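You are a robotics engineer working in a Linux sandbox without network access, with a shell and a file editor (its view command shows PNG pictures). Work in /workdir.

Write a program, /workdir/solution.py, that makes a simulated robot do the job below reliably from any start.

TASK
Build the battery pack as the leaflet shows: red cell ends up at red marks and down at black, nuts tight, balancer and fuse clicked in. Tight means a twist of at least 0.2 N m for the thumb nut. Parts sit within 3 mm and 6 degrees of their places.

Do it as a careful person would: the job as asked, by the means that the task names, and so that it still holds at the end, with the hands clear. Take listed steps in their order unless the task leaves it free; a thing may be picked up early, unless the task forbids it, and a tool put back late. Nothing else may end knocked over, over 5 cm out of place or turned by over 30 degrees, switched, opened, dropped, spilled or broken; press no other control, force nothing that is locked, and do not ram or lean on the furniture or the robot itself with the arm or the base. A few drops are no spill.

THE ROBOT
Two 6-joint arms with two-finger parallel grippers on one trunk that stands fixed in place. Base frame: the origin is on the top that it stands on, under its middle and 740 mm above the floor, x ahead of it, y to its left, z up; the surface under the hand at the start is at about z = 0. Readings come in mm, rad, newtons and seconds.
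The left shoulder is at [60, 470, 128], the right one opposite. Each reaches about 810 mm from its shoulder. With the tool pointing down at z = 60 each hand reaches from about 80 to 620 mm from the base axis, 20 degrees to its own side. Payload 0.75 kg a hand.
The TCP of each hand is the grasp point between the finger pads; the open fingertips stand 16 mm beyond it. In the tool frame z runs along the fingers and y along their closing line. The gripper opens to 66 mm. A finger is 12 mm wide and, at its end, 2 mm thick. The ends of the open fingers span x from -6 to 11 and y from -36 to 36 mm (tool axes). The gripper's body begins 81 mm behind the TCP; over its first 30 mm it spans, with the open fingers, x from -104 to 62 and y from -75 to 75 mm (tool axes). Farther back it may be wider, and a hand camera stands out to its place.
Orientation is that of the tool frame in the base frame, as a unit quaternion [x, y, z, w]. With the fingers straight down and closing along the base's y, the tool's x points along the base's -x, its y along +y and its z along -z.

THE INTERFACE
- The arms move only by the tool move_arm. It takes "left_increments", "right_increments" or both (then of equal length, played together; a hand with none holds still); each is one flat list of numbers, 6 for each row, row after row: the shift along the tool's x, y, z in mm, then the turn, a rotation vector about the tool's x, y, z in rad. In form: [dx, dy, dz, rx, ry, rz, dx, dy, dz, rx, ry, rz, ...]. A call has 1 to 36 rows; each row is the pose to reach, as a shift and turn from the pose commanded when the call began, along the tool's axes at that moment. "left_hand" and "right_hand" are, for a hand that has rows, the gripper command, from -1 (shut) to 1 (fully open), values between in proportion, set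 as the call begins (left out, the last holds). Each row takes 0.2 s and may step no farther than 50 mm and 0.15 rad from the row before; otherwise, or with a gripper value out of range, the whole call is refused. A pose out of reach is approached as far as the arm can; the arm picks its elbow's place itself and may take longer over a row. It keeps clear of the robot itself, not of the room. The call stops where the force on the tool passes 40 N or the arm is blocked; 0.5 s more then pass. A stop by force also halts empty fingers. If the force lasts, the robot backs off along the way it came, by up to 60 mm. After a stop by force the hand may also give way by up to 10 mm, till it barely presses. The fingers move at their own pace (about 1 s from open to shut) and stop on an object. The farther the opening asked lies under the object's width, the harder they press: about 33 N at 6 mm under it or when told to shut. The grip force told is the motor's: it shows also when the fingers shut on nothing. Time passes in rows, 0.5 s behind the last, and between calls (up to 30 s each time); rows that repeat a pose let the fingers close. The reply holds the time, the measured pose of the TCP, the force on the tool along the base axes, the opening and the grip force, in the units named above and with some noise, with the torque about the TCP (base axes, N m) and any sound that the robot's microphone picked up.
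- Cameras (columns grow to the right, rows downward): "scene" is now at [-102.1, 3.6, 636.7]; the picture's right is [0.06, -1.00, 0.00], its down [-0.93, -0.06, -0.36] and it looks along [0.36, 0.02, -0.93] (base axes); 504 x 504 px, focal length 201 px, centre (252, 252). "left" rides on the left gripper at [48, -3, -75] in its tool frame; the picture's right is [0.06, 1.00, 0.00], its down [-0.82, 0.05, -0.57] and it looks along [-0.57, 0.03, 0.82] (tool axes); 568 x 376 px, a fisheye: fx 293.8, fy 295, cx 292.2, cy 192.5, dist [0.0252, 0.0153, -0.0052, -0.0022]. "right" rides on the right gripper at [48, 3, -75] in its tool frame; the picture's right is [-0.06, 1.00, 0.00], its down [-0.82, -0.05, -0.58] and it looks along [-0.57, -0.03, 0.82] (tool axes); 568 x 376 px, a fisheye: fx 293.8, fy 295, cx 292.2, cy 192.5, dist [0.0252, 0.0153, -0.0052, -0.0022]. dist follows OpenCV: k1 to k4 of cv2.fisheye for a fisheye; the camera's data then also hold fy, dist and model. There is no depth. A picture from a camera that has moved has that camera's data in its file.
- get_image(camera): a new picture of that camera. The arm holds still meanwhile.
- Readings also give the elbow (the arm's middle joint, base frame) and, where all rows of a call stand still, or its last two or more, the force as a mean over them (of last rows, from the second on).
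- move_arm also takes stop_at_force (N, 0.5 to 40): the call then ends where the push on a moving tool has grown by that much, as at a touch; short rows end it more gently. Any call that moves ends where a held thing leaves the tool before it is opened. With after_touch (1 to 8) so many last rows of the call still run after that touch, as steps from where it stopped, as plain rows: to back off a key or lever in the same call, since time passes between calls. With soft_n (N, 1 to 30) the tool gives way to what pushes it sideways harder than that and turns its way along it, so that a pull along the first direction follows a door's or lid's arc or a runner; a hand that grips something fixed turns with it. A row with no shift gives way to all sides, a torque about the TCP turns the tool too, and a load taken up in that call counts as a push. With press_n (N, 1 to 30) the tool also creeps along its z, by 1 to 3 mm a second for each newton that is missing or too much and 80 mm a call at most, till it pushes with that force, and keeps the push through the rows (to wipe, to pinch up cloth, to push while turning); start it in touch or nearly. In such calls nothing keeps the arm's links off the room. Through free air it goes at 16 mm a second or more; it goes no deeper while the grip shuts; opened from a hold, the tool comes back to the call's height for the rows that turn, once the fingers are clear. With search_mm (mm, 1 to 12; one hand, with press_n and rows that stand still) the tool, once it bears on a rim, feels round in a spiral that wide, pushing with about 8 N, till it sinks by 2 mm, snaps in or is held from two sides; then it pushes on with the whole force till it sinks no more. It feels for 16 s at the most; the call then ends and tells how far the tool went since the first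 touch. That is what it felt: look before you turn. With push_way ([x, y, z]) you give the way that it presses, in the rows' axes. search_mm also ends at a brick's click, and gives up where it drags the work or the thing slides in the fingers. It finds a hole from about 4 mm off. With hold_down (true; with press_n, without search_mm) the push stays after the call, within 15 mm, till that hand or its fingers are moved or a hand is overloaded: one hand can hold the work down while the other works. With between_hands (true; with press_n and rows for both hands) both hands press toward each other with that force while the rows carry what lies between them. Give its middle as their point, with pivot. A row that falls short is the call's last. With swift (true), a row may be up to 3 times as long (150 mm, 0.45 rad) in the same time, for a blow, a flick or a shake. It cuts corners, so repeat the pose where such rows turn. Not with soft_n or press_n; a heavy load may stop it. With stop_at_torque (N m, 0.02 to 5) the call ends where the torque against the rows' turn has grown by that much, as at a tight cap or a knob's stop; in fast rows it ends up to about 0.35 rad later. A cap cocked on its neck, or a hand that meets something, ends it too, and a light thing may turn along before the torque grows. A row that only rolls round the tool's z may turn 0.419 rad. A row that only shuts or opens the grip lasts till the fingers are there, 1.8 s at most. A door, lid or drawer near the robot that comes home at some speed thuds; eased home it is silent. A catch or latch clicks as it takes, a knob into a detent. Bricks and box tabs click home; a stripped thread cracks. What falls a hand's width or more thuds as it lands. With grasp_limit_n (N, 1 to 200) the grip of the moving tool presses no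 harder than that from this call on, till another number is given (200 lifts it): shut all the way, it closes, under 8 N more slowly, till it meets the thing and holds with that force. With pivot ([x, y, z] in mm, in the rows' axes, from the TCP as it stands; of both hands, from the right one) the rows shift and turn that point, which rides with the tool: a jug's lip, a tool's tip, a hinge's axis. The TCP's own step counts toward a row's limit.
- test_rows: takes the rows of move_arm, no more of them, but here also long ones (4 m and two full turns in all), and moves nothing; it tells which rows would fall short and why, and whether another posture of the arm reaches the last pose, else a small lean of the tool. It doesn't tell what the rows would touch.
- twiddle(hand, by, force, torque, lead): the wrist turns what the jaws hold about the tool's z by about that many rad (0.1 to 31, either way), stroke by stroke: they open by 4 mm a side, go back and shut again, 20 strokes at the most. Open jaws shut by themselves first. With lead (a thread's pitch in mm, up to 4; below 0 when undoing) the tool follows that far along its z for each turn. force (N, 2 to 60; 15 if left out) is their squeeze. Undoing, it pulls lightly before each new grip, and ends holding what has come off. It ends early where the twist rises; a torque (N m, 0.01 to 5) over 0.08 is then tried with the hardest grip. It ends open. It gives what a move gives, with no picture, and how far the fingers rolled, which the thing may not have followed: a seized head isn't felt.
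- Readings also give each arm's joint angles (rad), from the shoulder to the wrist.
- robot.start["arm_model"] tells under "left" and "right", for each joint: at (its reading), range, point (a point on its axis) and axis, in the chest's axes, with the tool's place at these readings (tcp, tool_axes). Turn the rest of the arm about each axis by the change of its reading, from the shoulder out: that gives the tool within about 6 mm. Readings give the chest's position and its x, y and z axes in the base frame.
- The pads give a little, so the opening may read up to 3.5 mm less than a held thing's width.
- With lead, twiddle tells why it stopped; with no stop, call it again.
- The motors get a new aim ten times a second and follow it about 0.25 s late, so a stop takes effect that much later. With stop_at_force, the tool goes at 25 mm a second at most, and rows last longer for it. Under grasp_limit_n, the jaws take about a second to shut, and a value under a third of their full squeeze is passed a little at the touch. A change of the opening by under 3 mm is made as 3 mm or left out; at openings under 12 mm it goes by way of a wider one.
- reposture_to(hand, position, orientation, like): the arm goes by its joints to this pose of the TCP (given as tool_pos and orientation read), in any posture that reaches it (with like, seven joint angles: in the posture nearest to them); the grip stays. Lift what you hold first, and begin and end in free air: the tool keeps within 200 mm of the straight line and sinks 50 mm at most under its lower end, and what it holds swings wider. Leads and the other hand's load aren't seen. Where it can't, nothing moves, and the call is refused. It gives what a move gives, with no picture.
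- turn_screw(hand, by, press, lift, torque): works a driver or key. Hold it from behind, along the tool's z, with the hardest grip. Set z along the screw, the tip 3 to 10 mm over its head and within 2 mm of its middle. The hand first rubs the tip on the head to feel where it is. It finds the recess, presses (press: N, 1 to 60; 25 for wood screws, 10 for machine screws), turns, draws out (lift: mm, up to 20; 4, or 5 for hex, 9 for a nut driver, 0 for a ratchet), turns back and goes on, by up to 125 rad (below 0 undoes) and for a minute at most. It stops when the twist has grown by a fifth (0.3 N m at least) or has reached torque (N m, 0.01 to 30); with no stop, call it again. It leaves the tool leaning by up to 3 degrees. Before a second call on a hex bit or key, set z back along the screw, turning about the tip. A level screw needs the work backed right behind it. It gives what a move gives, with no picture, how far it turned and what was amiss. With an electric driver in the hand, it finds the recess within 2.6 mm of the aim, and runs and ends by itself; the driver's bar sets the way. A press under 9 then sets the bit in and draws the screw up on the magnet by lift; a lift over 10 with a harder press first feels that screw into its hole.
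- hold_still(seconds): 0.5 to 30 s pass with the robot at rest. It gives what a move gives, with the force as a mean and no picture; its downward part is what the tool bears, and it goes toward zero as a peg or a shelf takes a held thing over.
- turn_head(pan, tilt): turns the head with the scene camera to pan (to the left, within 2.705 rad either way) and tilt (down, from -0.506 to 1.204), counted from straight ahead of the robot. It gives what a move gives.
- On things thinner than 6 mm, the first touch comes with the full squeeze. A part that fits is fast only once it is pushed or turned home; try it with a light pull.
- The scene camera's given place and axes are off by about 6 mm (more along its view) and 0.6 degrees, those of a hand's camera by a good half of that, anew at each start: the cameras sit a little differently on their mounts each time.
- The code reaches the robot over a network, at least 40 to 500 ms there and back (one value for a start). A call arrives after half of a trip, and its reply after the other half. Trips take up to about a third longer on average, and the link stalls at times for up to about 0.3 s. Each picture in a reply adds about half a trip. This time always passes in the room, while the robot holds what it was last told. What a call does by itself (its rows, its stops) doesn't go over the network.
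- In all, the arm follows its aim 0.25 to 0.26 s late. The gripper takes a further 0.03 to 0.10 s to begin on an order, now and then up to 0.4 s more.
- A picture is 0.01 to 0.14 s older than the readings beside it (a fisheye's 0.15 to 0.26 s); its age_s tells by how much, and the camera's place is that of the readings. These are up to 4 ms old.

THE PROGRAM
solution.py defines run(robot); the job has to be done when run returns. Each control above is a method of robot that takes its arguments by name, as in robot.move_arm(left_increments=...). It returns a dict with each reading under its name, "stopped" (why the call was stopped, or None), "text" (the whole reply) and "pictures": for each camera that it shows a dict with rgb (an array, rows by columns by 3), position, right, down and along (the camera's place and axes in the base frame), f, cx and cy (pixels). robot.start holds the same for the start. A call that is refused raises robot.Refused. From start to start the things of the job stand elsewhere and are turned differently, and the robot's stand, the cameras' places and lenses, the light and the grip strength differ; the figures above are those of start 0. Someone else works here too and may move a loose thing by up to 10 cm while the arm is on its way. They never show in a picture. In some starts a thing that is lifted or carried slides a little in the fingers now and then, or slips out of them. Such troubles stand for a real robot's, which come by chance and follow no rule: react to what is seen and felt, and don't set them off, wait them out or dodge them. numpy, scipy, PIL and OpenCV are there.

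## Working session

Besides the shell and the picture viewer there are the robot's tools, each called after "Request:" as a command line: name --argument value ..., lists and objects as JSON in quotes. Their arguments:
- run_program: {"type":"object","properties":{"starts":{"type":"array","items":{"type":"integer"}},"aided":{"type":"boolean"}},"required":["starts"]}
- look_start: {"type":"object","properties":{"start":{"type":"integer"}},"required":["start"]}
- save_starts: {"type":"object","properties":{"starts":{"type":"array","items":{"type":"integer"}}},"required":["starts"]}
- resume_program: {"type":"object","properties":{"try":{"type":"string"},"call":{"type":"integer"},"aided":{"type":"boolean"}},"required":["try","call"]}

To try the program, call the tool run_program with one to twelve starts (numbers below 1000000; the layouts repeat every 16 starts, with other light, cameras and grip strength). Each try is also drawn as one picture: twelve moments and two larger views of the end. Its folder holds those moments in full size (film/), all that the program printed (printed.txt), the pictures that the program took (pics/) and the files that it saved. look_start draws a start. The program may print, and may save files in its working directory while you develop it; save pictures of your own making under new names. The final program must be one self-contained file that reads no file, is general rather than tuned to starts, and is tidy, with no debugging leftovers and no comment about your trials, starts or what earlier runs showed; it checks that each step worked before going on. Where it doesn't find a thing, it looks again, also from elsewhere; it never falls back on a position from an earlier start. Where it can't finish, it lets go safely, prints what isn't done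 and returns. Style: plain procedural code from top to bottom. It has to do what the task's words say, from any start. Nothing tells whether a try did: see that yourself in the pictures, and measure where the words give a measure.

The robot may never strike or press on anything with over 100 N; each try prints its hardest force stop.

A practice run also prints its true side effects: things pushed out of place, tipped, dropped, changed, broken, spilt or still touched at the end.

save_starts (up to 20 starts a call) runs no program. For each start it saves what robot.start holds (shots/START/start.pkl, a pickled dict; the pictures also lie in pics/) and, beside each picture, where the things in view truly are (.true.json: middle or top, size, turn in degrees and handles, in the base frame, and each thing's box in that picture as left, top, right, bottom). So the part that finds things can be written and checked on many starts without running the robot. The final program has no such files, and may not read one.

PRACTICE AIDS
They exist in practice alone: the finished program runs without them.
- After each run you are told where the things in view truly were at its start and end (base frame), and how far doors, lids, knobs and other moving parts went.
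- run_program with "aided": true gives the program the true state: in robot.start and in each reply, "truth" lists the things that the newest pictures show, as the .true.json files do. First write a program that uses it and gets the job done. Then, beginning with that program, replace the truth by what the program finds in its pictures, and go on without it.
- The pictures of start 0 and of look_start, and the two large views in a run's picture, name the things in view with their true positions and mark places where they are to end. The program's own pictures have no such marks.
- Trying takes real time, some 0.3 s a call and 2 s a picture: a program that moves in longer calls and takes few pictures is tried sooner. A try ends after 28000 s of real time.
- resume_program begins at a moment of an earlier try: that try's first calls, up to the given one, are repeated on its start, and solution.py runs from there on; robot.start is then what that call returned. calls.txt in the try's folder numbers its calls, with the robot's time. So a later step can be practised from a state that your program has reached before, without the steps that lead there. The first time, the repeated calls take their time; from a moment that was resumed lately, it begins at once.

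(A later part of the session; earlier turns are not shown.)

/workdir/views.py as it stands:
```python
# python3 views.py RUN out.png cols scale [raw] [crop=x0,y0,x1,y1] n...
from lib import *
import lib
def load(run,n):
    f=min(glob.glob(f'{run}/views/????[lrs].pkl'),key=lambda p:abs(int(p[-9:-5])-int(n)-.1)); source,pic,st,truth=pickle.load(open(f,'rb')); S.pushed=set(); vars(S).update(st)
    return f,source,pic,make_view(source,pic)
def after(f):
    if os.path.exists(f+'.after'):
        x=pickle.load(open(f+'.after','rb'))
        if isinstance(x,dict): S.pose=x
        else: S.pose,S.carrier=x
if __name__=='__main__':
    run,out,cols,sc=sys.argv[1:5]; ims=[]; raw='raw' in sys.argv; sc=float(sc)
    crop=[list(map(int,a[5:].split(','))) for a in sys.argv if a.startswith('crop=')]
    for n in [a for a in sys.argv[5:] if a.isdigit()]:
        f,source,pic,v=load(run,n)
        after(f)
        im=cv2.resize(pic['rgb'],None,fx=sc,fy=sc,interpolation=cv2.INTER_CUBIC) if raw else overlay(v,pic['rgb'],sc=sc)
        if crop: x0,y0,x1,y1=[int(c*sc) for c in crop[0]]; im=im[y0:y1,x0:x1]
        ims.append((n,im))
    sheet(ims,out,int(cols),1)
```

Request:
run_program --starts '[52,53,54,55,56,57,58,59,60,61,62,63]' --aided true

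```text
start 52: the program ran to its end; ended at 1365 s after 697 calls; force stops 0; side effects: none; picture: runs/031_start52/film.png
truly, at the start (base frame, mm): pack base middle [174.0, 16.0, 58.0], turned -98.0 degrees; round cell middle [210.0, 306.0, 40.0], turned -83.0 degrees; round cell middle [148.0, 351.0, 40.0], turned -33.0 degrees; round cell middle [160.0, 248.0, 40.0], turned 17.0 degrees; round cell middle [216.0, 254.0, 40.0], turned 67.0 degrees; round cell middle [154.0, 300.0, 40.0], turned 117.0 degrees; round cell middle [204.0, 358.0, 40.0], turned 167.0 degrees; cell frame middle [51.0, 210.0, 12.0], turned -98.0 degrees; clamp bar middle [-4.0, -233.0, 5.0], turned -101.0 degrees; cell link middle [123.0, -214.0, 15.0], turned -72.0 degrees; cell link middle [148.0, -282.0, 15.0], turned -68.0 degrees; cell link middle [174.0, -349.0, 15.0], turned -64.0 degrees; thumb nut middle [249.0, -292.0, 15.0], turned -69.0 degrees; thumb nut middle [232.0, -346.0, 15.0], turned -69.0 degrees; balancer module middle [197.0, -183.0, 30.0], turned -69.0 degrees; fuse middle [219.0, -242.0, 26.0], turned -69.0 degrees
truly, at the end (base frame, mm): pack base middle [174.0, 16.0, 58.0], turned -98.0 degrees; round cell middle [185.0, -61.0, 50.0], turned -77.0 degrees; cell frame middle [195.0, 13.0, 84.0], turned -98.0 degrees; clamp bar middle [196.0, 13.0, 104.0], turned -98.0 degrees; thumb nut middle [211.0, 119.0, 116.0], turned 103.0 degrees; thumb nut middle [180.0, -94.0, 115.0], turned -116.0 degrees; balancer module middle [146.0, 76.0, 34.0], turned -98.0 degrees; fuse middle [130.0, -33.0, 29.0], turned -99.0 degrees; cell carrier middle [182.0, 304.0, 12.0], turned -83.0 degrees; pack parts board middle [186.0, -267.0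, 11.0], turned -70.0 degrees; safety goggles middle [460.0, 530.0, 37.0], turned -100.0 degrees; notebook middle [460.0, -470.0, 7.0], turned 5.0 degrees; leaflet middle [442.0, 45.0, 133.0], turned -90.0 degrees
5 p=[218.8, -380.1, 202.0] F=[3.6, 4.0, 2.3] gap=20.9  
   [695] move l r22 {'left_hand': 1.0} t=1357.7 p=[193.1, 31.8, 232.7] F=[-5.7, 14.3, -6.6] gap=65.9  
   <696> left offsets [-0.7  0.5  0.1 -0.3  0.8  2.7]
   <696> base: 0.95  step [-0.4  1.3  0.5  0.   0.1 -0.3] (1.1s)
   <696> bar: 0.84  step [ 0.8  0.2 -0.5 -0.1  0.6 -0. ] (0.1s)
   <696> balancer: 0.57  step [-0.1 -0.  -0.1 -0.1 -0.1 -0.1] (0.1s)
   <696> fuse: 0.89  step [ 0.1  0.5 -0.9 -0.5 -0.2 -1.3] (0.1s)
The pack is built.
   [697] move l r22  t=1364.8 p=[231.3, 377.3, 204.2] F=[3.7, -3.0, 3.9] gap=65.9  
                                                                                                                                                                                                                                                                                                                                                                                                                                                                                                                                                                                                                                                                                                                                                                                                                                                                                                                                                                                                                                                                                                                                                                                                                                                                                                                                                                                                                                                                                                                                                                                                                                                                       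                                                                                                                                                                                                                                                                                                     
real 3078 calls 697

start 53: the program ran to its end; ended at 1155 s after 648 calls; force stops 0; side effects: none; picture: runs/031_start53/film.png
truly, at the start (base frame, mm): pack base middle [202.0, 16.0, 58.0], turned -83.0 degrees; round cell middle [189.0, 283.0, 40.0], turned -98.0 degrees; round cell middle [141.0, 342.0, 40.0], turned -48.0 degrees; round cell middle [127.0, 239.0, 40.0], turned 2.0 degrees; round cell middle [182.0, 231.0, 40.0], turned 52.0 degrees; round cell middle [134.0, 291.0, 40.0], turned 102.0 degrees; round cell middle [197.0, 334.0, 40.0], turned 152.0 degrees; cell frame middle [39.0, 184.0, 12.0], turned -75.0 degrees; clamp bar middle [23.0, -212.0, 5.0], turned -117.0 degrees; cell link middle [214.0, -193.0, 15.0], turned -88.0 degrees; cell link middle [221.0, -264.0, 15.0], turned -84.0 degrees; cell link middle [227.0, -336.0, 15.0], turned -80.0 degrees; thumb nut middle [315.0, -300.0, 15.0], turned -85.0 degrees; thumb nut middle [284.0, -349.0, 15.0], turned -85.0 degrees; balancer module middle [293.0, -182.0, 30.0], turned -85.0 degrees; fuse middle [299.0, -245.0, 26.0], turned -85.0 degrees
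truly, at the end (base frame, mm): pack base middle [202.0, 16.0, 58.0], turned -83.0 degrees; round cell middle [223.0, 33.0, 50.0], turned -113.0 degrees; round cell middle [226.0, 3.0, 50.0], turned -32.0 degrees; round cell middle [219.0, 63.0, 50.0], turned 37.0 degrees; round cell middle [230.0, -26.0, 50.0], turned 102.0 degrees; round cell middle [233.0, -55.0, 50.0], turned -64.0 degrees; cell frame middle [225.0, 18.0, 84.0], turned -83.0 degrees; clamp bar middle [224.0, 18.0, 104.0], turned -83.0 degrees; thumb nut middle [211.0, 126.0, 116.0], turned -82.0 degrees; thumb nut middle [237.0, -89.0, 116.0], turned -81.0 degrees; balancer module middle [160.0, 66.0, 34.0], turned -82.0 degrees; fuse middle [173.0, -43.0, 30.0], turned -83.0 degrees; cell carrier middle [161.0, 288.0, 12.0], turned -98.0 degrees; pack parts board middle [259.0, -261.0, 11.0], turned -84.0 degrees; safety goggles middle [510.0, 480.0, 37.0], turned -100.0 degrees; notebook middle [510.0, -520.0, 7.0], turned 5.0 degrees
0 p=[228.7, -373.2, 197.5] F=[4.1, 2.7, 2.1] gap=20.9  
   [646] move l r22 {'left_hand': 1.0} t=1148.2 p=[230.9, 39.2, 219.7] F=[-5.5, 13.7, -6.7] gap=66.0  
   <647> left offsets [-1.2 -0.5  0.4  4.3 -0.1  1.7]
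   <647> base: 0.91  step [ 0.7  0.1  1.8 -0.2  0.1 -0.1] (0.8s)
   <647> bar: 0.58  step [-0.3  0.   0.4  0.  -0.2  0. ] (0.1s)
   <647> balancer: 0.42  step [ 0.   0.  -0.4  0.   0.2  0.9] (0.1s)
   <647> fuse: 0.92  step [ 0.2  0.5 -1.7  1.1  0.3 -0. ] (0.1s)
The pack is built.
   [648] move l r22  t=1154.5 p=[236.4, 390.0, 201.6] F=[4.3, -4.2, 3.7] gap=66.0  
                                                                                                                                                                                                                                                                                                                                                                                                                                                                                                                                                                                                                                                                                                                                                                                                                                                                                                                                                                                                                                                                                                                                                                                                                                                                                                                                                                                                                                                                                                                                                                                                                                                                                                                                                                                                                                                                                                                                                                            
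real 2555 calls 648

start 54: the program ran to its end; ended at 1586 s after 740 calls; force stops 0; side effects: none; picture: runs/031_start54/film.png
truly, at the start (base frame, mm): pack base middle [203.0, 95.0, 58.0], turned -93.0 degrees; round cell middle [250.0, 348.0, 40.0], turned -102.0 degrees; round cell middle [207.0, 411.0, 40.0], turned -52.0 degrees; round cell middle [184.0, 309.0, 40.0], turned -2.0 degrees; round cell middle [239.0, 297.0, 40.0], turned 48.0 degrees; round cell middle [195.0, 360.0, 40.0], turned 98.0 degrees; round cell middle [261.0, 399.0, 40.0], turned 148.0 degrees; cell frame middle [-13.0, 224.0, 12.0], turned -96.0 degrees; clamp bar middle [64.0, -237.0, 5.0], turned -85.0 degrees; cell link middle [151.0, -152.0, 15.0], turned -84.0 degrees; cell link middle [162.0, -223.0, 15.0], turned -80.0 degrees; cell link middle [173.0, -294.0, 15.0], turned -76.0 degrees; thumb nut middle [258.0, -254.0, 15.0], turned -81.0 degrees; thumb nut middle [230.0, -304.0, 15.0], turned -81.0 degrees; balancer module middle [229.0, -137.0, 30.0], turned -81.0 degrees; fuse middle [239.0, -199.0, 26.0], turned -81.0 degrees
truly, at the end (base frame, mm): pack base middle [203.0, 95.0, 58.0], turned -94.0 degrees; round cell middle [221.0, 19.0, 50.0], turned -87.0 degrees; cell frame middle [225.0, 94.0, 84.0], turned -93.0 degrees; clamp bar middle [225.0, 94.0, 104.0], turned -93.0 degrees; thumb nut middle [232.0, 202.0, 116.0], turned -92.0 degrees; thumb nut middle [219.0, -14.0, 116.0], turned -85.0 degrees; balancer module middle [171.0, 153.0, 34.0], turned -94.0 degrees; fuse middle [164.0, 43.0, 29.0], turned -94.0 degrees; cell carrier middle [222.0, 355.0, 12.0], turned -103.0 degrees; pack parts board middle [201.0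, -218.0, 11.0], turned -81.0 degrees; notebook middle [510.0, -420.0, 7.0], turned 5.0 degrees; safety goggles middle [510.0, 580.0, 37.0], turned -100.0 degrees; leaflet middle [481.0, 53.0, 133.0], turned -85.0 degrees
.1 p=[233.3, -377.3, 203.6] F=[4.1, 3.4, 2.1] gap=20.8  
   [738] move l r19 {'left_hand': 1.0} t=1578.8 p=[224.2, 95.5, 228.0] F=[-6.0, 8.8, -4.3] gap=66.0  
   <739> left offsets [ 0.6  0.3 -0.1 -0.7  0.9 -1.7]
   <739> base: 0.93  step [-3.3 -0.   3.2 -0.7  1.2 -2.2] (1.1s)
   <739> bar: 0.57  step [-1.1  0.1  1.  -0.  -0.8  0.1] (0.2s)
   <739> balancer: 0.87  step [ 0.1  0.1 -0.   0.3 -0.1 -0.3] (0.2s)
   <739> fuse: 0.79  step [ 0.2  0.6 -1.  -0.3 -0.2 -0.7] (0.1s)
The pack is built.
   [740] move l r19  t=1585.4 p=[227.9, 377.7, 203.0] F=[2.9, -3.5, 2.3] gap=66.0  
                                                                                                                                                                                                                                                                                                                                                                                                                                                                                                                                                                                                                                                                                                                                                                                                                                                                                                                                                                                                                                                                                                                                                                                                                                                                                                                                                                                                                                                                                                                                                                                                                                                               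                                                                                                                                                                                                                                                                                                             
real 3495 calls 740

start 55: the program ran to its end; ended at 1270 s after 685 calls; force stops 0; side effects: none; picture: runs/031_start55/film.png
truly, at the start (base frame, mm): pack base middle [209.0, 47.0, 58.0], turned -76.0 degrees; round cell middle [259.0, 353.0, 40.0], turned -56.0 degrees; round cell middle [183.0, 364.0, 40.0], turned -6.0 degrees; round cell middle [242.0, 278.0, 40.0], turned 44.0 degrees; round cell middle [288.0, 310.0, 40.0], turned 94.0 degrees; round cell middle [213.0, 321.0, 40.0], turned 144.0 degrees; round cell middle [230.0, 396.0, 40.0], turned -166.0 degrees; cell frame middle [19.0, 198.0, 12.0], turned -83.0 degrees; clamp bar middle [23.0, -211.0, 5.0], turned -80.0 degrees; cell link middle [165.0, -171.0, 15.0], turned -101.0 degrees; cell link middle [155.0, -242.0, 15.0], turned -97.0 degrees; cell link middle [146.0, -314.0, 15.0], turned -93.0 degrees; thumb nut middle [238.0, -299.0, 15.0], turned -98.0 degrees; thumb nut middle [198.0, -339.0, 15.0], turned -98.0 degrees; balancer module middle [245.0, -179.0, 30.0], turned -98.0 degrees; fuse middle [236.0, -241.0, 26.0], turned -98.0 degrees
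truly, at the end (base frame, mm): pack base middle [209.0, 47.0, 58.0], turned -77.0 degrees; round cell middle [240.0, 8.0, 50.0], turned -92.0 degrees; round cell middle [234.0, 37.0, 50.0], turned -42.0 degrees; round cell middle [213.0, 125.0, 50.0], turned 23.0 degrees; round cell middle [220.0, 96.0, 50.0], turned 59.0 degrees; round cell middle [227.0, 66.0, 50.0], turned 124.0 degrees; round cell middle [248.0, -21.0, 50.0], turned -147.0 degrees; cell frame middle [230.0, 52.0, 84.0], turned -76.0 degrees; clamp bar middle [230.0, 52.0, 104.0], turned -76.0 degrees; cell link middle [245.0, -6.0, 92.0], turned -76.0 degrees; thumb nut middle [205.0, 157.0, 116.0], turned -113.0 degrees; thumb nut middle [255.0, -53.0, 116.0], turned -109.0 degrees; balancer module middle [161.0, 92.0, 34.0], turned -77.0 degrees; fuse middle [186.0, -15.0, 29.0], turned -77.0 degrees; cell carrier middle [235.0, 338.0, 12.0], turned -56.0 degrees; pack parts board middle [196.0, -248.0, 11.0], turned -98.0 degrees
8 p=[224.0, -378.7, 202.9] F=[3.7, 3.3, 1.8] gap=21.1  
   [683] move l r22 {'left_hand': 1.0} t=1262.9 p=[229.4, 54.1, 241.8] F=[-5.9, 10.4, -6.5] gap=65.9  
   <684> left offsets [ 0.9  0.4 -0.1 -2.7 -0.7 -3.9]
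   <684> base: 0.94  step [-0.1  0.6  0.7 -0.   0.  -0.5] (0.9s)
   <684> bar: 0.71  step [ 0.1  0.2 -0.  -0.1  0.1  0.1] (0.1s)
   <684> balancer: 0.96  step [ 0.3  0.1 -0.2  0.4 -1.2 -0.2] (0.1s)
   <684> fuse: 0.75  step [ 0.   0.7 -1.1 -0.   0.1 -1.1] (0.1s)
The pack is built.
   [685] move l r22  t=1269.6 p=[221.7, 377.2, 200.0] F=[3.6, -3.3, 2.3] gap=65.9  
                                                                                                                                                                                                                                                                                                                                                                                                                                                                                                                                                                                                                                                                                                                                                                                                                                                                                                                                                                                                                                                                                                                                                                                                                                                                                                                                                                                                                                                                                                                                                                                                                                                                                                                                                                                                                                                                                                                                                                            
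real 2827 calls 685

start 56: the program ran to its end; ended at 1488 s after 791 calls; force stops 0; side effects: none; picture: runs/031_start56/film.png
truly, at the start (base frame, mm): pack base middle [222.0, -15.0, 58.0], turned -87.0 degrees; round cell middle [198.0, 251.0, 40.0], turned -105.0 degrees; round cell middle [157.0, 315.0, 40.0], turned -55.0 degrees; round cell middle [130.0, 215.0, 40.0], turned -5.0 degrees; round cell middle [184.0, 201.0, 40.0], turned 45.0 degrees; round cell middle [143.0, 265.0, 40.0], turned 95.0 degrees; round cell middle [211.0, 301.0, 40.0], turned 145.0 degrees; cell frame middle [9.0, 228.0, 12.0], turned -69.0 degrees; clamp bar middle [-15.0, -217.0, 5.0], turned -101.0 degrees; cell link middle [199.0, -237.0, 15.0], turned -89.0 degrees; cell link middle [204.0, -308.0, 15.0], turned -85.0 degrees; cell link middle [208.0, -380.0, 15.0], turned -81.0 degrees; thumb nut middle [296.0, -348.0, 15.0], turned -86.0 degrees; thumb nut middle [264.0, -395.0, 15.0], turned -86.0 degrees; balancer module middle [279.0, -228.0, 30.0], turned -86.0 degrees; fuse middle [283.0, -291.0, 26.0], turned -86.0 degrees
truly, at the end (base frame, mm): pack base middle [221.0, -15.0, 58.0], turned -87.0 degrees; round cell middle [243.0, 0.0, 50.0], turned -117.0 degrees; round cell middle [244.0, -29.0, 50.0], turned -79.0 degrees; round cell middle [240.0, 60.0, 50.0], turned -2.0 degrees; round cell middle [241.0, 31.0, 50.0], turned 17.0 degrees; round cell middle [246.0, -60.0, 50.0], turned 98.0 degrees; round cell middle [247.0, -89.0, 50.0], turned -73.0 degrees; cell frame middle [244.0, -14.0, 84.0], turned -87.0 degrees; clamp bar middle [244.0, -14.0, 104.0], turned -87.0 degrees; thumb nut middle [238.0, 93.0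, 116.0], turned -79.0 degrees; thumb nut middle [248.0, -122.0, 116.0], turned -62.0 degrees; balancer module middle [182.0, 38.0, 34.0], turned -87.0 degrees; fuse middle [188.0, -72.0, 29.0], turned -86.0 degrees; pack parts board middle [243.0, -306.0, 11.0], turned -86.0 degrees; cell carrier middle [169.0, 259.0, 12.0], turned -105.0 degrees; safety goggles middle [510.0, 480.0, 37.0], turned -100.0 degrees
] [14, 53] -87 1; fuse [188, -72, 29] [14, 45] -86 0
   [789] move r r27 {'right_hand': 1.0} t=1482.0 p=[238.6, -59.7, 246.8] F=[-3.2, -4.7, -2.0] gap=66.0  
   <790> right offsets [ 1.8  0.8 -0.9 -5.4  0.2  0.2]
   <790> base: 0.97  step [ 0.  -1.3  1.4 -0.   0.1  0. ] (1.0s)
   <790> bar: 0.64  step [ 0.1  0.1  0.2 -0.1  0.   0. ] (0.1s)
   <790> balancer: 0.74  step [-0.1 -0.4 -0.1  0.1 -0.2 -0.1] (0.1s)
   <790> fuse: 0.81  step [ 0.3  0.1 -0.7 -0.1  0.2  0.2] (0.1s)
The pack is built.
   [791] move r r20  t=1488.4 p=[221.1, -369.9, 201.9] F=[3.8, 4.3, 2.7] gap=66.0  
                                                                                                                                                                                                                                                                                                                                                                                                                                                                                                                                                                                                                                                                                                                                                                                                                                                                                                                                                                                                                                                                                                                                                                                                                                                                                                                                                                                                                                                            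                                                                                                                                                                                                                                                                                                                                                                                                                                                                                                                
real 3372 calls 791

start 57: the program ran to its end; ended at 1222 s after 630 calls; force stops 0; side effects: none; picture: runs/031_start57/film.png
truly, at the start (base frame, mm): pack base middle [215.0, 12.0, 58.0], turned -92.0 degrees; round cell middle [210.0, 268.0, 40.0], turned -103.0 degrees; round cell middle [168.0, 331.0, 40.0], turned -53.0 degrees; round cell middle [143.0, 230.0, 40.0], turned -3.0 degrees; round cell middle [198.0, 217.0, 40.0], turned 47.0 degrees; round cell middle [155.0, 281.0, 40.0], turned 97.0 degrees; round cell middle [222.0, 318.0, 40.0], turned 147.0 degrees; cell frame middle [11.0, 175.0, 12.0], turned -63.0 degrees; clamp bar middle [3.0, -238.0, 5.0], turned -77.0 degrees; cell link middle [153.0, -254.0, 15.0], turned -64.0 degrees; cell link middle [188.0, -317.0, 15.0], turned -60.0 degrees; cell link middle [222.0, -380.0, 15.0], turned -56.0 degrees; thumb nut middle [288.0, -313.0, 15.0], turned -61.0 degrees; thumb nut middle [279.0, -369.0, 15.0], turned -61.0 degrees; balancer module middle [222.0, -212.0, 30.0], turned -61.0 degrees; fuse middle [252.0, -267.0, 26.0], turned -61.0 degrees
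truly, at the end (base frame, mm): pack base middle [216.0, 12.0, 58.0], turned -93.0 degrees; round cell middle [235.0, -64.0, 50.0], turned -72.0 degrees; cell frame middle [238.0, 11.0, 84.0], turned -93.0 degrees; clamp bar middle [238.0, 10.0, 104.0], turned -93.0 degrees; thumb nut middle [243.0, 119.0, 116.0], turned -85.0 degrees; thumb nut middle [233.0, -97.0, 116.0], turned -49.0 degrees; balancer module middle [183.0, 69.0, 34.0], turned -93.0 degrees; fuse middle [178.0, -41.0, 29.0], turned -93.0 degrees; pack parts board middle [222.0, -298.0, 11.0], turned -61.0 degrees; cell carrier middle [181.0, 276.0, 12.0], turned -104.0 degrees; safety goggles middle [510.0, 480.0, 37.0], turned -100.0 degrees; notebook middle [510.0, -520.0, 7.0], turned 5.0 degrees; leaflet middle [474.0, -81.0, 133.0], turned -94.0 degrees
1 p=[238.4, -388.1, 198.7] F=[4.2, 4.7, 2.0] gap=37.7  
   [628] move l r21 {'left_hand': 1.0} t=1215.2 p=[236.5, 51.9, 219.4] F=[-7.0, 13.6, -7.4] gap=65.9  
   <629> left offsets [-1.3 -0.7  0.9  2.9 -0.1 -5.4]
   <629> base: 0.99  step [ 1.7 -1.   1.8 -0.4 -0.1 -0.5] (1.0s)
   <629> bar: 0.68  step [ 0.1  0.1  0.  -0.   0.1  0. ] (0.1s)
   <629> balancer: 0.58  step [ 0.   0.1  0.2 -0.3  0.2 -0. ] (0.1s)
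   <629> fuse: 0.85  step [ 0.1  0.9 -1.9  0.1  0.2 -0.5] (0.1s)
The pack is built.
   [630] move l r21  t=1221.8 p=[238.5, 384.4, 206.9] F=[4.1, -3.6, 3.8] gap=65.9  
                                                                                                                                                                                                                                                                                                                                                                                                                                                                                                                                                                                                                                                                                                                                                                                                                                                                                                                                                                                                                                                                                                                                                                                                                                                                                                                                                                                                                                                                                                                                                                                                                                                                                                                                                                                                                                                                                                                                                                            
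real 2714 calls 630

start 58: the program ran to its end; ended at 1416 s after 713 calls; force stops 0; side effects: none; picture: runs/031_start58/film.png
truly, at the start (base frame, mm): pack base middle [214.0, 51.0, 58.0], turned -90.0 degrees; round cell middle [273.0, 301.0, 40.0], turned -104.0 degrees; round cell middle [231.0, 365.0, 40.0], turned -54.0 degrees; round cell middle [206.0, 264.0, 40.0], turned -4.0 degrees; round cell middle [260.0, 251.0, 40.0], turned 46.0 degrees; round cell middle [218.0, 315.0, 40.0], turned 96.0 degrees; round cell middle [285.0, 352.0, 40.0], turned 146.0 degrees; cell frame middle [76.0, 195.0, 12.0], turned -111.0 degrees; clamp bar middle [60.0, -182.0, 5.0], turned -68.0 degrees; cell link middle [214.0, -146.0, 15.0], turned -102.0 degrees; cell link middle [203.0, -217.0, 15.0], turned -98.0 degrees; cell link middle [192.0, -288.0, 15.0], turned -94.0 degrees; thumb nut middle [285.0, -276.0, 15.0], turned -99.0 degrees; thumb nut middle [243.0, -315.0, 15.0], turned -99.0 degrees; balancer module middle [294.0, -156.0, 30.0], turned -99.0 degrees; fuse middle [284.0, -218.0, 26.0], turned -99.0 degrees
truly, at the end (base frame, mm): pack base middle [214.0, 52.0, 58.0], turned -90.0 degrees; round cell middle [236.0, 66.0, 50.0], turned -105.0 degrees; round cell middle [236.0, 37.0, 50.0], turned -116.0 degrees; round cell middle [236.0, 6.0, 50.0], turned 50.0 degrees; round cell middle [236.0, -23.0, 50.0], turned -84.0 degrees; cell frame middle [236.0, 52.0, 84.0], turned -90.0 degrees; clamp bar middle [236.0, 51.0, 104.0], turned -90.0 degrees; thumb nut middle [236.0, 160.0, 116.0], turned -111.0 degrees; thumb nut middle [236.0, -56.0, 116.0], turned -111.0 degrees; balancer module middle [178.0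, 107.0, 34.0], turned 89.0 degrees; fuse middle [178.0, -4.0, 30.0], turned -91.0 degrees; cell carrier middle [245.0, 309.0, 12.0], turned -104.0 degrees; pack parts board middle [242.0, -224.0, 11.0], turned -99.0 degrees; safety goggles middle [510.0, 530.0, 37.0], turned -100.0 degrees; notebook middle [510.0, -470.0, 7.0], turned 5.0 degrees; leaflet middle [469.0, 89.0, 133.0], turned -86.0 degrees
2 p=[216.0, -379.7, 202.4] F=[4.2, 3.2, 2.5] gap=20.8  
   [711] move l r21 {'left_hand': 1.0} t=1409.2 p=[247.8, 47.4, 213.0] F=[-7.1, 12.9, -5.6] gap=65.9  
   <712> left offsets [-0.9 -0.9 -0.9  1.4  1.2 -0.7]
   <712> base: 0.89  step [-6.8 15.2 15.7  0.8  2.  -0.2] (1.4s)
   <712> bar: 0.68  step [-1.3  0.1  1.1 -0.  -0.8  0.1] (0.2s)
   <712> balancer: 0.78  step [-0.5  0.2 -0.5  0.   0.5 -0.5] (0.2s)
   <712> fuse: 0.85  step [ 0.2 -0.1 -1.1  0.9 -0.2 -0.6] (0.1s)
The pack is built.
   [713] move l r20  t=1415.8 p=[220.5, 386.9, 198.2] F=[5.1, -3.4, 3.4] gap=65.9  
                                                                                                                                                                                                                                                                                                                                                                                                                                                                                                                                                                                                                                                                                                                                                                                                                                                                                                                                                                                                                                                                                                                                                                                                                                                                                                                                                                                                                                                                    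                                                                                                                                                                                                                                                                                                                                                                                                                                                                                                        
real 3246 calls 713

start 59: the program ran to its end; ended at 3005 s after 787 calls; force stops 0; side effects: none; picture: runs/031_start59/film.png
truly, at the start (base frame, mm): pack base middle [178.0, 1.0, 58.0], turned -95.0 degrees; round cell middle [310.0, 255.0, 40.0], turned -90.0 degrees; round cell middle [254.0, 307.0, 40.0], turned -40.0 degrees; round cell middle [254.0, 203.0, 40.0], turned 10.0 degrees; round cell middle [310.0, 203.0, 40.0], turned 60.0 degrees; round cell middle [254.0, 255.0, 40.0], turned 110.0 degrees; round cell middle [310.0, 307.0, 40.0], turned 160.0 degrees; cell frame middle [123.0, 284.0, 12.0], turned -106.0 degrees; clamp bar middle [-3.0, -183.0, 5.0], turned -80.0 degrees; cell link middle [183.0, -257.0, 15.0], turned -78.0 degrees; cell link middle [201.0, -326.0, 15.0], turned -74.0 degrees; cell link middle [220.0, -396.0, 15.0], turned -70.0 degrees; thumb nut middle [300.0, -346.0, 15.0], turned -75.0 degrees; thumb nut middle [278.0, -399.0, 15.0], turned -75.0 degrees; balancer module middle [259.0, -233.0, 30.0], turned -75.0 degrees; fuse middle [275.0, -294.0, 26.0], turned -75.0 degrees
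truly, at the end (base frame, mm): pack base middle [178.0, 1.0, 58.0], turned -95.0 degrees; round cell middle [194.0, -75.0, 50.0], turned -75.0 degrees; cell frame middle [200.0, 0.0, 84.0], turned 85.0 degrees; clamp bar middle [200.0, 0.0, 104.0], turned -94.0 degrees; thumb nut middle [209.0, 107.0, 116.0], turned 140.0 degrees; thumb nut middle [191.0, -108.0, 122.0], turned -4.0 degrees; balancer module middle [259.0, -233.0, 30.0], turned -75.0 degrees; fuse middle [275.0, -294.0, 26.0], turned -75.0 degrees; pack parts board middle [240.0, -316.0, 11.0], turned -75.0 degrees; cell carrier middle [281.0, 257.0, 12.0], turned -90.0 degrees; notebook middle [510.0, -520.0, 7.0], turned 5.0 degrees; leaflet middle [464.0, -75.0, 133.0], turned -94.0 degrees
solution.py", line 862, in play
    send(hand, aims[i:i + 36], trust, **options)
    ~~~~^^^^^^^^^^^^^^^^^^^^^^^^^^^^^^^^^^^^^^^^
  File "solution.py", line 839, in send
    stopped = note(S.robot.move_arm(**{hand + "_increments": np.round(rows, 5).ravel().tolist()}, **options))
                   ~~~~~~~~~~~~~~~~^^^^^^^^^^^^^^^^^^^^^^^^^^^^^^^^^^^^^^^^^^^^^^^^^^^^^^^^^^^^^^^^^^^^^^^^^
  File "solution.py", line 1908, in g
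    if time.time()-DEV.t0>5400: raise TimeoutError('dev limit')
                                ^^^^^^^^^^^^^^^^^^^^^^^^^^^^^^^
TimeoutError: dev limit
                                                                                                                                                                                                                                                                                                                                                                                                                                                                                                                                                                                                                                                                                                                                                                                                                                                                                                                                                                                                                                                                                                                                                                                                                                                                                                                                                                                                                                                                                                                                                                                                                                                                                                                                                                                                                                                                                                                                                                            
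real 5400 calls 787

start 60: the program ran to its end; ended at 1348 s after 636 calls; force stops 0; side effects: none; picture: runs/031_start60/film.png
truly, at the start (base frame, mm): pack base middle [191.0, -33.0, 58.0], turned -85.0 degrees; round cell middle [219.0, 295.0, 40.0], turned -92.0 degrees; round cell middle [165.0, 349.0, 40.0], turned -42.0 degrees; round cell middle [162.0, 245.0, 40.0], turned 8.0 degrees; round cell middle [218.0, 243.0, 40.0], turned 58.0 degrees; round cell middle [163.0, 297.0, 40.0], turned 108.0 degrees; round cell middle [221.0, 347.0, 40.0], turned 158.0 degrees; cell frame middle [-15.0, 194.0, 12.0], turned -74.0 degrees; clamp bar middle [30.0, -181.0, 5.0], turned -94.0 degrees; cell link middle [183.0, -274.0, 15.0], turned -86.0 degrees; cell link middle [192.0, -346.0, 15.0], turned -82.0 degrees; cell link middle [201.0, -417.0, 15.0], turned -78.0 degrees; thumb nut middle [287.0, -379.0, 15.0], turned -83.0 degrees; thumb nut middle [258.0, -428.0, 15.0], turned -83.0 degrees; balancer module middle [262.0, -261.0, 30.0], turned -83.0 degrees; fuse middle [270.0, -323.0, 26.0], turned -83.0 degrees
truly, at the end (base frame, mm): pack base middle [192.0, -33.0, 58.0], turned -85.0 degrees; round cell middle [212.0, -16.0, 50.0], turned -115.0 degrees; round cell middle [215.0, -46.0, 50.0], turned 40.0 degrees; round cell middle [206.0, 44.0, 50.0], turned 0.0 degrees; round cell middle [209.0, 14.0, 50.0], turned 35.0 degrees; round cell middle [218.0, -76.0, 50.0], turned 100.0 degrees; round cell middle [221.0, -105.0, 50.0], turned -80.0 degrees; cell frame middle [214.0, -30.0, 84.0], turned -85.0 degrees; clamp bar middle [214.0, -31.0, 104.0], turned -85.0 degrees; thumb nut middle [204.0, 77.0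, 116.0], turned -93.0 degrees; thumb nut middle [223.0, -138.0, 116.0], turned -57.0 degrees; balancer module middle [151.0, 18.0, 34.0], turned -85.0 degrees; fuse middle [161.0, -90.0, 30.0], turned -85.0 degrees; pack parts board middle [232.0, -341.0, 11.0], turned -83.0 degrees; cell carrier middle [191.0, 296.0, 12.0], turned -92.0 degrees; safety goggles middle [510.0, 480.0, 37.0], turned -100.0 degrees
 [14, 54] -85 2; fuse [161, -90, 30] [14, 45] -85 1
   [634] move r r16 {'right_hand': 1.0} t=1341.0 p=[213.8, -41.2, 237.6] F=[-7.3, -11.7, -7.0] gap=65.9  
   <635> right offsets [ 0.1  0.1  0.  -0.3  0.9  0.2]
   <635> base: 0.93  step [-1.  -0.1  1.5  0.   0.1  0.1] (0.9s)
   <635> bar: 0.59  step [ 0.8 -0.2 -0.3  0.1  0.5  0.1] (0.1s)
   <635> balancer: 0.76  step [ 0.3  0.  -0.1  0.9 -0.9  0.1] (0.1s)
   <635> fuse: 0.90  step [ 0.4  0.9 -1.2 -0.6  0.5  0.2] (0.1s)
The pack is built.
   [636] move r r21  t=1348.1 p=[230.4, -378.7, 202.8] F=[3.4, 3.3, 3.1] gap=65.9  
                                                                                                                                                                                                                                                                                                                                                                                                                                                                                                                                                                                                                                                                                                                                                                                                                                                                                                                                                                                                                                                                                                                                                                                                                                                                                                                                                                                                                                                             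                                                                                                                                                                                                                                                                                                                                                                                                                                                                                                               
real 2994 calls 636

start 61: the program ran to its end; ended at 1342 s after 635 calls; force stops 0; side effects: none; picture: runs/031_start61/film.png
truly, at the start (base frame, mm): pack base middle [205.0, 64.0, 58.0], turned -91.0 degrees; round cell middle [320.0, 369.0, 40.0], turned -95.0 degrees; round cell middle [269.0, 425.0, 40.0], turned -45.0 degrees; round cell middle [260.0, 321.0, 40.0], turned 5.0 degrees; round cell middle [316.0, 317.0, 40.0], turned 55.0 degrees; round cell middle [264.0, 373.0, 40.0], turned 105.0 degrees; round cell middle [325.0, 420.0, 40.0], turned 155.0 degrees; cell frame middle [29.0, 223.0, 12.0], turned -94.0 degrees; clamp bar middle [79.0, -161.0, 5.0], turned -92.0 degrees; cell link middle [173.0, -132.0, 15.0], turned -99.0 degrees; cell link middle [165.0, -203.0, 15.0], turned -95.0 degrees; cell link middle [157.0, -275.0, 15.0], turned -91.0 degrees; thumb nut middle [250.0, -258.0, 15.0], turned -96.0 degrees; thumb nut middle [210.0, -299.0, 15.0], turned -96.0 degrees; balancer module middle [253.0, -137.0, 30.0], turned -96.0 degrees; fuse middle [246.0, -200.0, 26.0], turned -96.0 degrees
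truly, at the end (base frame, mm): pack base middle [206.0, 64.0, 58.0], turned -91.0 degrees; round cell middle [226.0, 18.0, 50.0], turned -166.0 degrees; round cell middle [228.0, 48.0, 50.0], turned -116.0 degrees; round cell middle [229.0, 139.0, 50.0], turned -39.0 degrees; round cell middle [228.0, 108.0, 50.0], turned 29.0 degrees; round cell middle [228.0, 78.0, 50.0], turned 63.0 degrees; round cell middle [226.0, -11.0, 50.0], turned -70.0 degrees; cell frame middle [228.0, 63.0, 84.0], turned -91.0 degrees; clamp bar middle [228.0, 63.0, 104.0], turned -91.0 degrees; thumb nut middle [230.0, 171.0, 116.0], turned -102.0 degrees; thumb nut middle [225.0, -45.0, 116.0], turned -116.0 degrees; balancer module middle [171.0, 120.0, 34.0], turned -91.0 degrees; fuse middle [168.0, 9.0, 30.0], turned -91.0 degrees; cell carrier middle [291.0, 371.0, 12.0], turned -95.0 degrees; pack parts board middle [204.0, -209.0, 11.0], turned -96.0 degrees; notebook middle [510.0, -420.0, 7.0], turned 5.0 degrees
9 p=[238.5, -371.3, 204.2] F=[4.1, 3.0, 2.2] gap=20.8  
   [633] move l r20 {'left_hand': 1.0} t=1334.9 p=[225.4, 55.9, 216.3] F=[-5.0, 12.7, -4.5] gap=66.0  
   <634> left offsets [-1.4 -1.   1.2  5.1  1.6  1.4]
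   <634> base: 0.90  step [-0.2 -0.5  1.8 -0.1 -0.  -0.2] (1.0s)
   <634> bar: 0.66  step [ 0.3  0.3  0.4 -0.1  0.2  0.1] (0.1s)
   <634> balancer: 0.77  step [ 0.2  0.1 -0.1  0.5 -0.  -0.2] (0.1s)
   <634> fuse: 0.90  step [ 0.4  0.  -1.5  0.9  0.3  0.3] (0.1s)
The pack is built.
   [635] move l r21  t=1342.1 p=[244.7, 385.0, 204.6] F=[2.4, -3.6, 1.6] gap=66.0  
                                                                                                                                                                                                                                                                                                                                                                                                                                                                                                                                                                                                                                                                                                                                                                                                                                                                                                                                                                                                                                                                                                                                                                                                                                                                                                                                                                                                                                                                                                                                                                                                                                                                                                                                                                                                                                                                                                                                                                            
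real 2908 calls 635

start 62: the program ran to its end; ended at 1284 s after 649 calls; force stops 0; side effects: none; picture: runs/031_start62/film.png
truly, at the start (base frame, mm): pack base middle [203.0, -28.0, 58.0], turned -81.0 degrees; round cell middle [270.0, 217.0, 40.0], turned -119.0 degrees; round cell middle [246.0, 290.0, 40.0], turned -69.0 degrees; round cell middle [195.0, 199.0, 40.0], turned -19.0 degrees; round cell middle [244.0, 172.0, 40.0], turned 31.0 degrees; round cell middle [221.0, 244.0, 40.0], turned 81.0 degrees; round cell middle [295.0, 263.0, 40.0], turned 131.0 degrees; cell frame middle [50.0, 196.0, 12.0], turned -89.0 degrees; clamp bar middle [11.0, -180.0, 5.0], turned -109.0 degrees; cell link middle [182.0, -260.0, 15.0], turned -87.0 degrees; cell link middle [190.0, -331.0, 15.0], turned -83.0 degrees; cell link middle [197.0, -403.0, 15.0], turned -79.0 degrees; thumb nut middle [284.0, -367.0, 15.0], turned -84.0 degrees; thumb nut middle [254.0, -415.0, 15.0], turned -84.0 degrees; balancer module middle [262.0, -248.0, 30.0], turned -84.0 degrees; fuse middle [268.0, -311.0, 26.0], turned -84.0 degrees
truly, at the end (base frame, mm): pack base middle [204.0, -28.0, 58.0], turned -81.0 degrees; round cell middle [223.0, -9.0, 50.0], turned -157.0 degrees; round cell middle [227.0, -39.0, 50.0], turned -107.0 degrees; round cell middle [214.0, 50.0, 50.0], turned -11.0 degrees; round cell middle [219.0, 20.0, 50.0], turned 9.0 degrees; round cell middle [232.0, -69.0, 50.0], turned 28.0 degrees; round cell middle [236.0, -98.0, 50.0], turned -61.0 degrees; cell frame middle [226.0, -24.0, 84.0], turned -81.0 degrees; clamp bar middle [225.0, -24.0, 104.0], turned -81.0 degrees; thumb nut middle [209.0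, 82.0, 116.0], turned -142.0 degrees; thumb nut middle [241.0, -131.0, 116.0], turned -87.0 degrees; balancer module middle [160.0, 22.0, 34.0], turned -82.0 degrees; fuse middle [176.0, -87.0, 30.0], turned -81.0 degrees; pack parts board middle [229.0, -327.0, 11.0], turned -84.0 degrees; cell carrier middle [243.0, 233.0, 12.0], turned -120.0 degrees; safety goggles middle [510.0, 480.0, 37.0], turned -100.0 degrees
 [14, 53] -82 0; fuse [176, -87, 30] [14, 45] -81 1
   [647] move r r27 {'right_hand': 1.0} t=1277.2 p=[228.6, -50.8, 232.0] F=[-6.2, -10.8, -5.0] gap=65.4  
   <648> right offsets [ 0.3  0.1  0.5  0.3 -1.1 -1.6]
   <648> base: 0.97  step [ 0.5 -2.4  1.3 -0.2  0.   0.1] (1.1s)
   <648> bar: 0.57  step [-0.   0.2  0.4 -0.1 -0.   0.1] (0.1s)
   <648> balancer: 0.68  step [-0.  -0.1 -0.3  0.1  0.2 -0.1] (0.1s)
   <648> fuse: 0.87  step [ 0.   0.4 -1.  -0.5 -0.3  0.1] (0.1s)
The pack is built.
   [649] move r r20  t=1283.8 p=[228.7, -384.2, 207.2] F=[3.8, 4.0, 2.2] gap=65.4  
                                                                                                                                                                                                                                                                                                                                                                                                                                                                                                                                                                                                                                                                                                                                                                                                                                                                                                                                                                                                                                                                                                                                                                                                                                                                                                                                                                                                                                                     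                                                                                                                                                                                                                                                                                                                                                                                                                                                                                                                       
real 2911 calls 649

start 63: the program ran to its end; ended at 1319 s after 691 calls; force stops 0; side effects: none; picture: runs/031_start63/film.png
truly, at the start (base frame, mm): pack base middle [185.0, 15.0, 58.0], turned -81.0 degrees; round cell middle [270.0, 285.0, 40.0], turned -104.0 degrees; round cell middle [228.0, 349.0, 40.0], turned -54.0 degrees; round cell middle [203.0, 248.0, 40.0], turned -4.0 degrees; round cell middle [257.0, 235.0, 40.0], turned 46.0 degrees; round cell middle [216.0, 299.0, 40.0], turned 96.0 degrees; round cell middle [283.0, 336.0, 40.0], turned 146.0 degrees; cell frame middle [59.0, 220.0, 12.0], turned -87.0 degrees; clamp bar middle [-7.0, -220.0, 5.0], turned -95.0 degrees; cell link middle [200.0, -270.0, 15.0], turned -81.0 degrees; cell link middle [215.0, -341.0, 15.0], turned -77.0 degrees; cell link middle [229.0, -411.0, 15.0], turned -73.0 degrees; thumb nut middle [312.0, -367.0, 15.0], turned -78.0 degrees; thumb nut middle [287.0, -418.0, 15.0], turned -78.0 degrees; balancer module middle [278.0, -251.0, 30.0], turned -78.0 degrees; fuse middle [291.0, -313.0, 26.0], turned -78.0 degrees
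truly, at the end (base frame, mm): pack base middle [186.0, 16.0, 58.0], turned -81.0 degrees; round cell middle [205.0, 34.0, 50.0], turned -111.0 degrees; round cell middle [210.0, 4.0, 50.0], turned -91.0 degrees; round cell middle [196.0, 93.0, 50.0], turned -11.0 degrees; round cell middle [200.0, 63.0, 50.0], turned 8.0 degrees; round cell middle [215.0, -25.0, 50.0], turned 89.0 degrees; round cell middle [219.0, -54.0, 50.0], turned -60.0 degrees; cell frame middle [207.0, 19.0, 84.0], turned -81.0 degrees; clamp bar middle [208.0, 19.0, 104.0], turned -81.0 degrees; thumb nut middle [191.0, 126.0, 116.0], turned -107.0 degrees; thumb nut middle [224.0, -87.0, 116.0], turned -35.0 degrees; balancer module middle [142.0, 64.0, 34.0], turned -81.0 degrees; fuse middle [158.0, -44.0, 29.0], turned -82.0 degrees; pack parts board middle [255.0, -334.0, 11.0], turned -78.0 degrees; cell carrier middle [242.0, 293.0, 12.0], turned -104.0 degrees; safety goggles middle [510.0, 480.0, 37.0], turned -100.0 degrees
7 p=[227.5, -377.8, 200.0] F=[4.0, 3.3, 2.7] gap=20.8  
   [689] move l r23 {'left_hand': 1.0} t=1312.1 p=[210.6, 18.3, 220.5] F=[-7.0, 12.9, -5.8] gap=66.0  
   <690> left offsets [-0.4 -0.3 -0.1  1.3  0.3  2.1]
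   <690> base: 0.87  step [ 0.4  0.1  1.9 -0.2  0.3 -0.3] (1.0s)
   <690> bar: 0.88  step [-0.2  0.1  0.3 -0.  -0.2  0. ] (0.1s)
   <690> balancer: 0.74  step [ 0.2 -1.1  0.   0.5 -0.   0.3] (0.1s)
   <690> fuse: 0.90  step [ 0.3  0.9 -1.6  0.2  0.1 -0.7] (0.2s)
The pack is built.
   [691] move l r23  t=1319.2 p=[231.6, 384.5, 199.6] F=[4.0, -2.3, 3.1] gap=66.0  
                                                                                                                                                                                                                                                                                                                                                                                                                                                                                                                                                                                                                                                                                                                                                                                                                                                                                                                                                                                                                                                                                                                                                                                                                                                                                                                                                                                                                                                                                                                                                                                                                                                                                                                                                                                                                                                                                                                                                                            
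real 2927 calls 691
```

```bash
cd /workdir; grep -aE '^(Setback|Stopped|Traceback|SET)|IN FINGERS' runs/031_*/printed.txt | cut -c1-190 | sed 's/runs.031_start//; s/.printed.txt//'; grep -an '^---' runs/031_start59/printed.txt; cat sh.sh; cat mv.py | head -40
```

```text
52:   <129> IN FINGERS cell 3 False [ 0.  0. -0.  0. -0.  0.] (169.2s)
52:   <131> IN FINGERS cell 3 False [ 0. -0. -0. -0. -0.  0.] (87.2s)
54:   <359> IN FINGERS nut 1 False [ 0. -0.  0. -0.  0. -0.] (25.3s)
54:   <367> IN FINGERS nut 1 False [ 0. -0.  0.  0.  0. -0.] (21.5s)
54:   <372> IN FINGERS nut 1 False [ 0. -0. -0. -0.  0. -0.] (31.1s)
54:   <376> IN FINGERS nut 1 False [ 0. -0.  0. -0. -0. -0.] (26.4s)
54:   <660> IN FINGERS balancer True [-0.2  0.3 -9.6  0.2 17.9 -2.1] (20.7s)
54:Setback: the balancer doesn't go in
56:Setback: the bar isn't where it was
56:Setback: the fingers are off the nut 2
56:   <746> IN FINGERS balancer False [ 0.  0.  0. -0.  0.  0.] (23.7s)
58:   <358> IN FINGERS nut 1 False [-0. -0.  0. -0.  0. -0.] (27.8s)
58:   <367> IN FINGERS nut 1 False [ 0.  0. -0. -0.  0.  0.] (23.3s)
58:Setback: the pack isn't where it was
59:   <190> IN FINGERS frame False [ 0. -0.  0.  0. -0.  0.] (44.8s)
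59:SET DOWN left frame
59:Setback: the frame has shifted in the fingers
59:Setback: the frame has shifted in the fingers
59:Setback: the nut 1 isn't where it was
59:Setback: the nut 1 isn't found
59:Setback: the nut 2 slipped out
59:Setback: the nut 2 isn't found
59:Setback: the nut 2 isn't found
59:Traceback (most recent call last):
62:Setback: the cell 5 has shifted in the fingers
62:Setback: the nut 1 slipped out
63:Setback: the link 1 isn't where it was
63:Setback: the fingers are off the nut 1
47:--- 0 cell
89:--- 1 cell
130:--- 2 cell
174:--- 3 cell
215:--- 4 cell
256:--- 5 cell
317:--- 6 frame
397:--- 7 link
443:--- 8 link
485:--- 9 link
529:--- 10 bar
577:--- 11 nut
1491:--- 12 nut
#!/bin/bash
# sh.sh RUN_startN from to
awk -v a=$2 -v b=${3:-99999} 'match($0,/^ +[[<]([0-9]+)/,m){n=m[1]+0} n>=a&&n<=b' runs/$1/printed.txt | grep -vE 'offsets|out of sight|^ *$' | sed -E "s/TRUE pack base \[([^]]*)\] \[[^]]*\]/B \1/; s/TRUE clamp bar/bar/; s/TRUE thumb nut/nut/g; s/move //; s/\.0([], ;])/\1/g; s/'(left|right)_hand'/h/; s/(\.[0-9]{3})[0-9]+/\1/g; s/ +/ /g; s/\([0-9.]+s\)//; s/'stop_at_torque'/tq/" | cut -c1-${W:-200}
# mv.py out cols scale [raw] [crop=] RUN_start:n ...
from views import *
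out,cols,sc=sys.argv[1:4]; sc=float(sc); ims=[]; crop=[list(map(int,a[5:].split(','))) for a in sys.argv if a.startswith('crop=')]
for a in sys.argv[4:]:
    if ':' not in a: continue
    r,ns=a.split(':')
    for n in ns.split(','):
        f,source,pic,v=load('runs/'+r.replace('_','_start'),n)
        if 'before' not in sys.argv: after(f)
        im=cv2.resize(pic['rgb'],None,fx=sc,fy=sc,interpolation=cv2.INTER_CUBIC) if 'raw' in sys.argv else overlay(v,pic['rgb'],sc=sc)
        if crop: x0,y0,x1,y1=[int(c*sc) for c in crop[0]]; im=im[y0:y1,x0:x1]
        ims.append((f'{r}:{n}',im))
sheet(ims,'v/'+out+'.png',int(cols),1)
```

```bash
cd /workdir; W=170 bash sh.sh 031_start59 186 204 | head -60
```

```text
 [186] l r6 t=370.4 p=[128.8, 281.6, 17.7] F=[1.9, 0, 3.3] gap=50 
 [187] l r2 {h: -1.0} t=371.9 p=[128.1, 281.8, 16.9] F=[2.7, -0.1, 1.3] gap=31.3 
 [188] l r5 t=373.6 p=[128.9, 281.9, 42.5] F=[-1.4, -0.3, -9.2] gap=31.3 
 [189] l r4 t=375 p=[130.6, 281.7, 145.4] F=[1.4, -1.7, -7.4] gap=31.3 
 <190> frame: 0.10 NOT SEEN step [ 0. 0. 0. -0. -0. -0.] 
 <190> IN FINGERS frame False [ 0. -0. 0. 0. -0. 0.] 
 <190> frame: 0.05 NOT SEEN step [ 0. 0. 0. -0. -0. -0.] 
SET DOWN left frame
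 [191] l r9 t=402.5 p=[134.2, 282, 30] F=[1.1, -1.6, 4.6] gap=31.7 
 [192] l r5 t=404.1 p=[130.1, 279.5, 17.5] F=[0.2, -1.1, 5.5] gap=31.3 
 [193] l r2 {h: 0.372} t=405.3 p=[130, 279.4, 16.8] F=[0.9, -1.8, 3.2] gap=45.4 
 [194] l r5 t=406.9 p=[129.9, 279, 63.2] F=[-0.1, 0.7, -5.7] gap=45.4 
Setback: the frame has shifted in the fingers
 [195] l r26 {h: 1.0} t=412.9 p=[152, 290.4, 140.2] F=[-3.7, 2.4, -2.1] gap=65.9 
 <196> cell tray: 0.97 step [-0. 1.3 -1.7 0.3 -0.2 -0.4] 
 <196> frame: 1.00 step [ 4. -4.8 2.2 -0.2 0.9 0. ] 
 [197] l r23 {h: 0.463} t=419.6 p=[135.6, 279.1, 177.1] F=[-0.2, -0.1, -5.6] gap=47.9 
 <198> frame: 0.99 step [-2.2 -1.4 -0.7 -0.4 0.1 -0.2] 
 [199] l r8 t=422.6 p=[132.1, 277.2, 83.5] F=[-1.1, -1.4, 2.6] gap=47.9 
 <200> frame: 0.97 step [ 0.2 0.9 0.5 0. -0.5 0.2] 
 [201] l r4 t=424.7 p=[131, 278.7, 45.7] F=[1.4, -1, 4.9] gap=47.9 
 <202> frame: 0.95 step [-0. 0.3 0.5 -0. -0.2 -0. ] 
 [203] l r2 t=426.4 p=[131.5, 278.5, 47.5] F=[2.4, -5, -1.7] gap=47.9 
 [204] l r6 t=428.2 p=[128.8, 279.7, 16.6] F=[1.2, -0.8, 3.9] gap=47.9 
```

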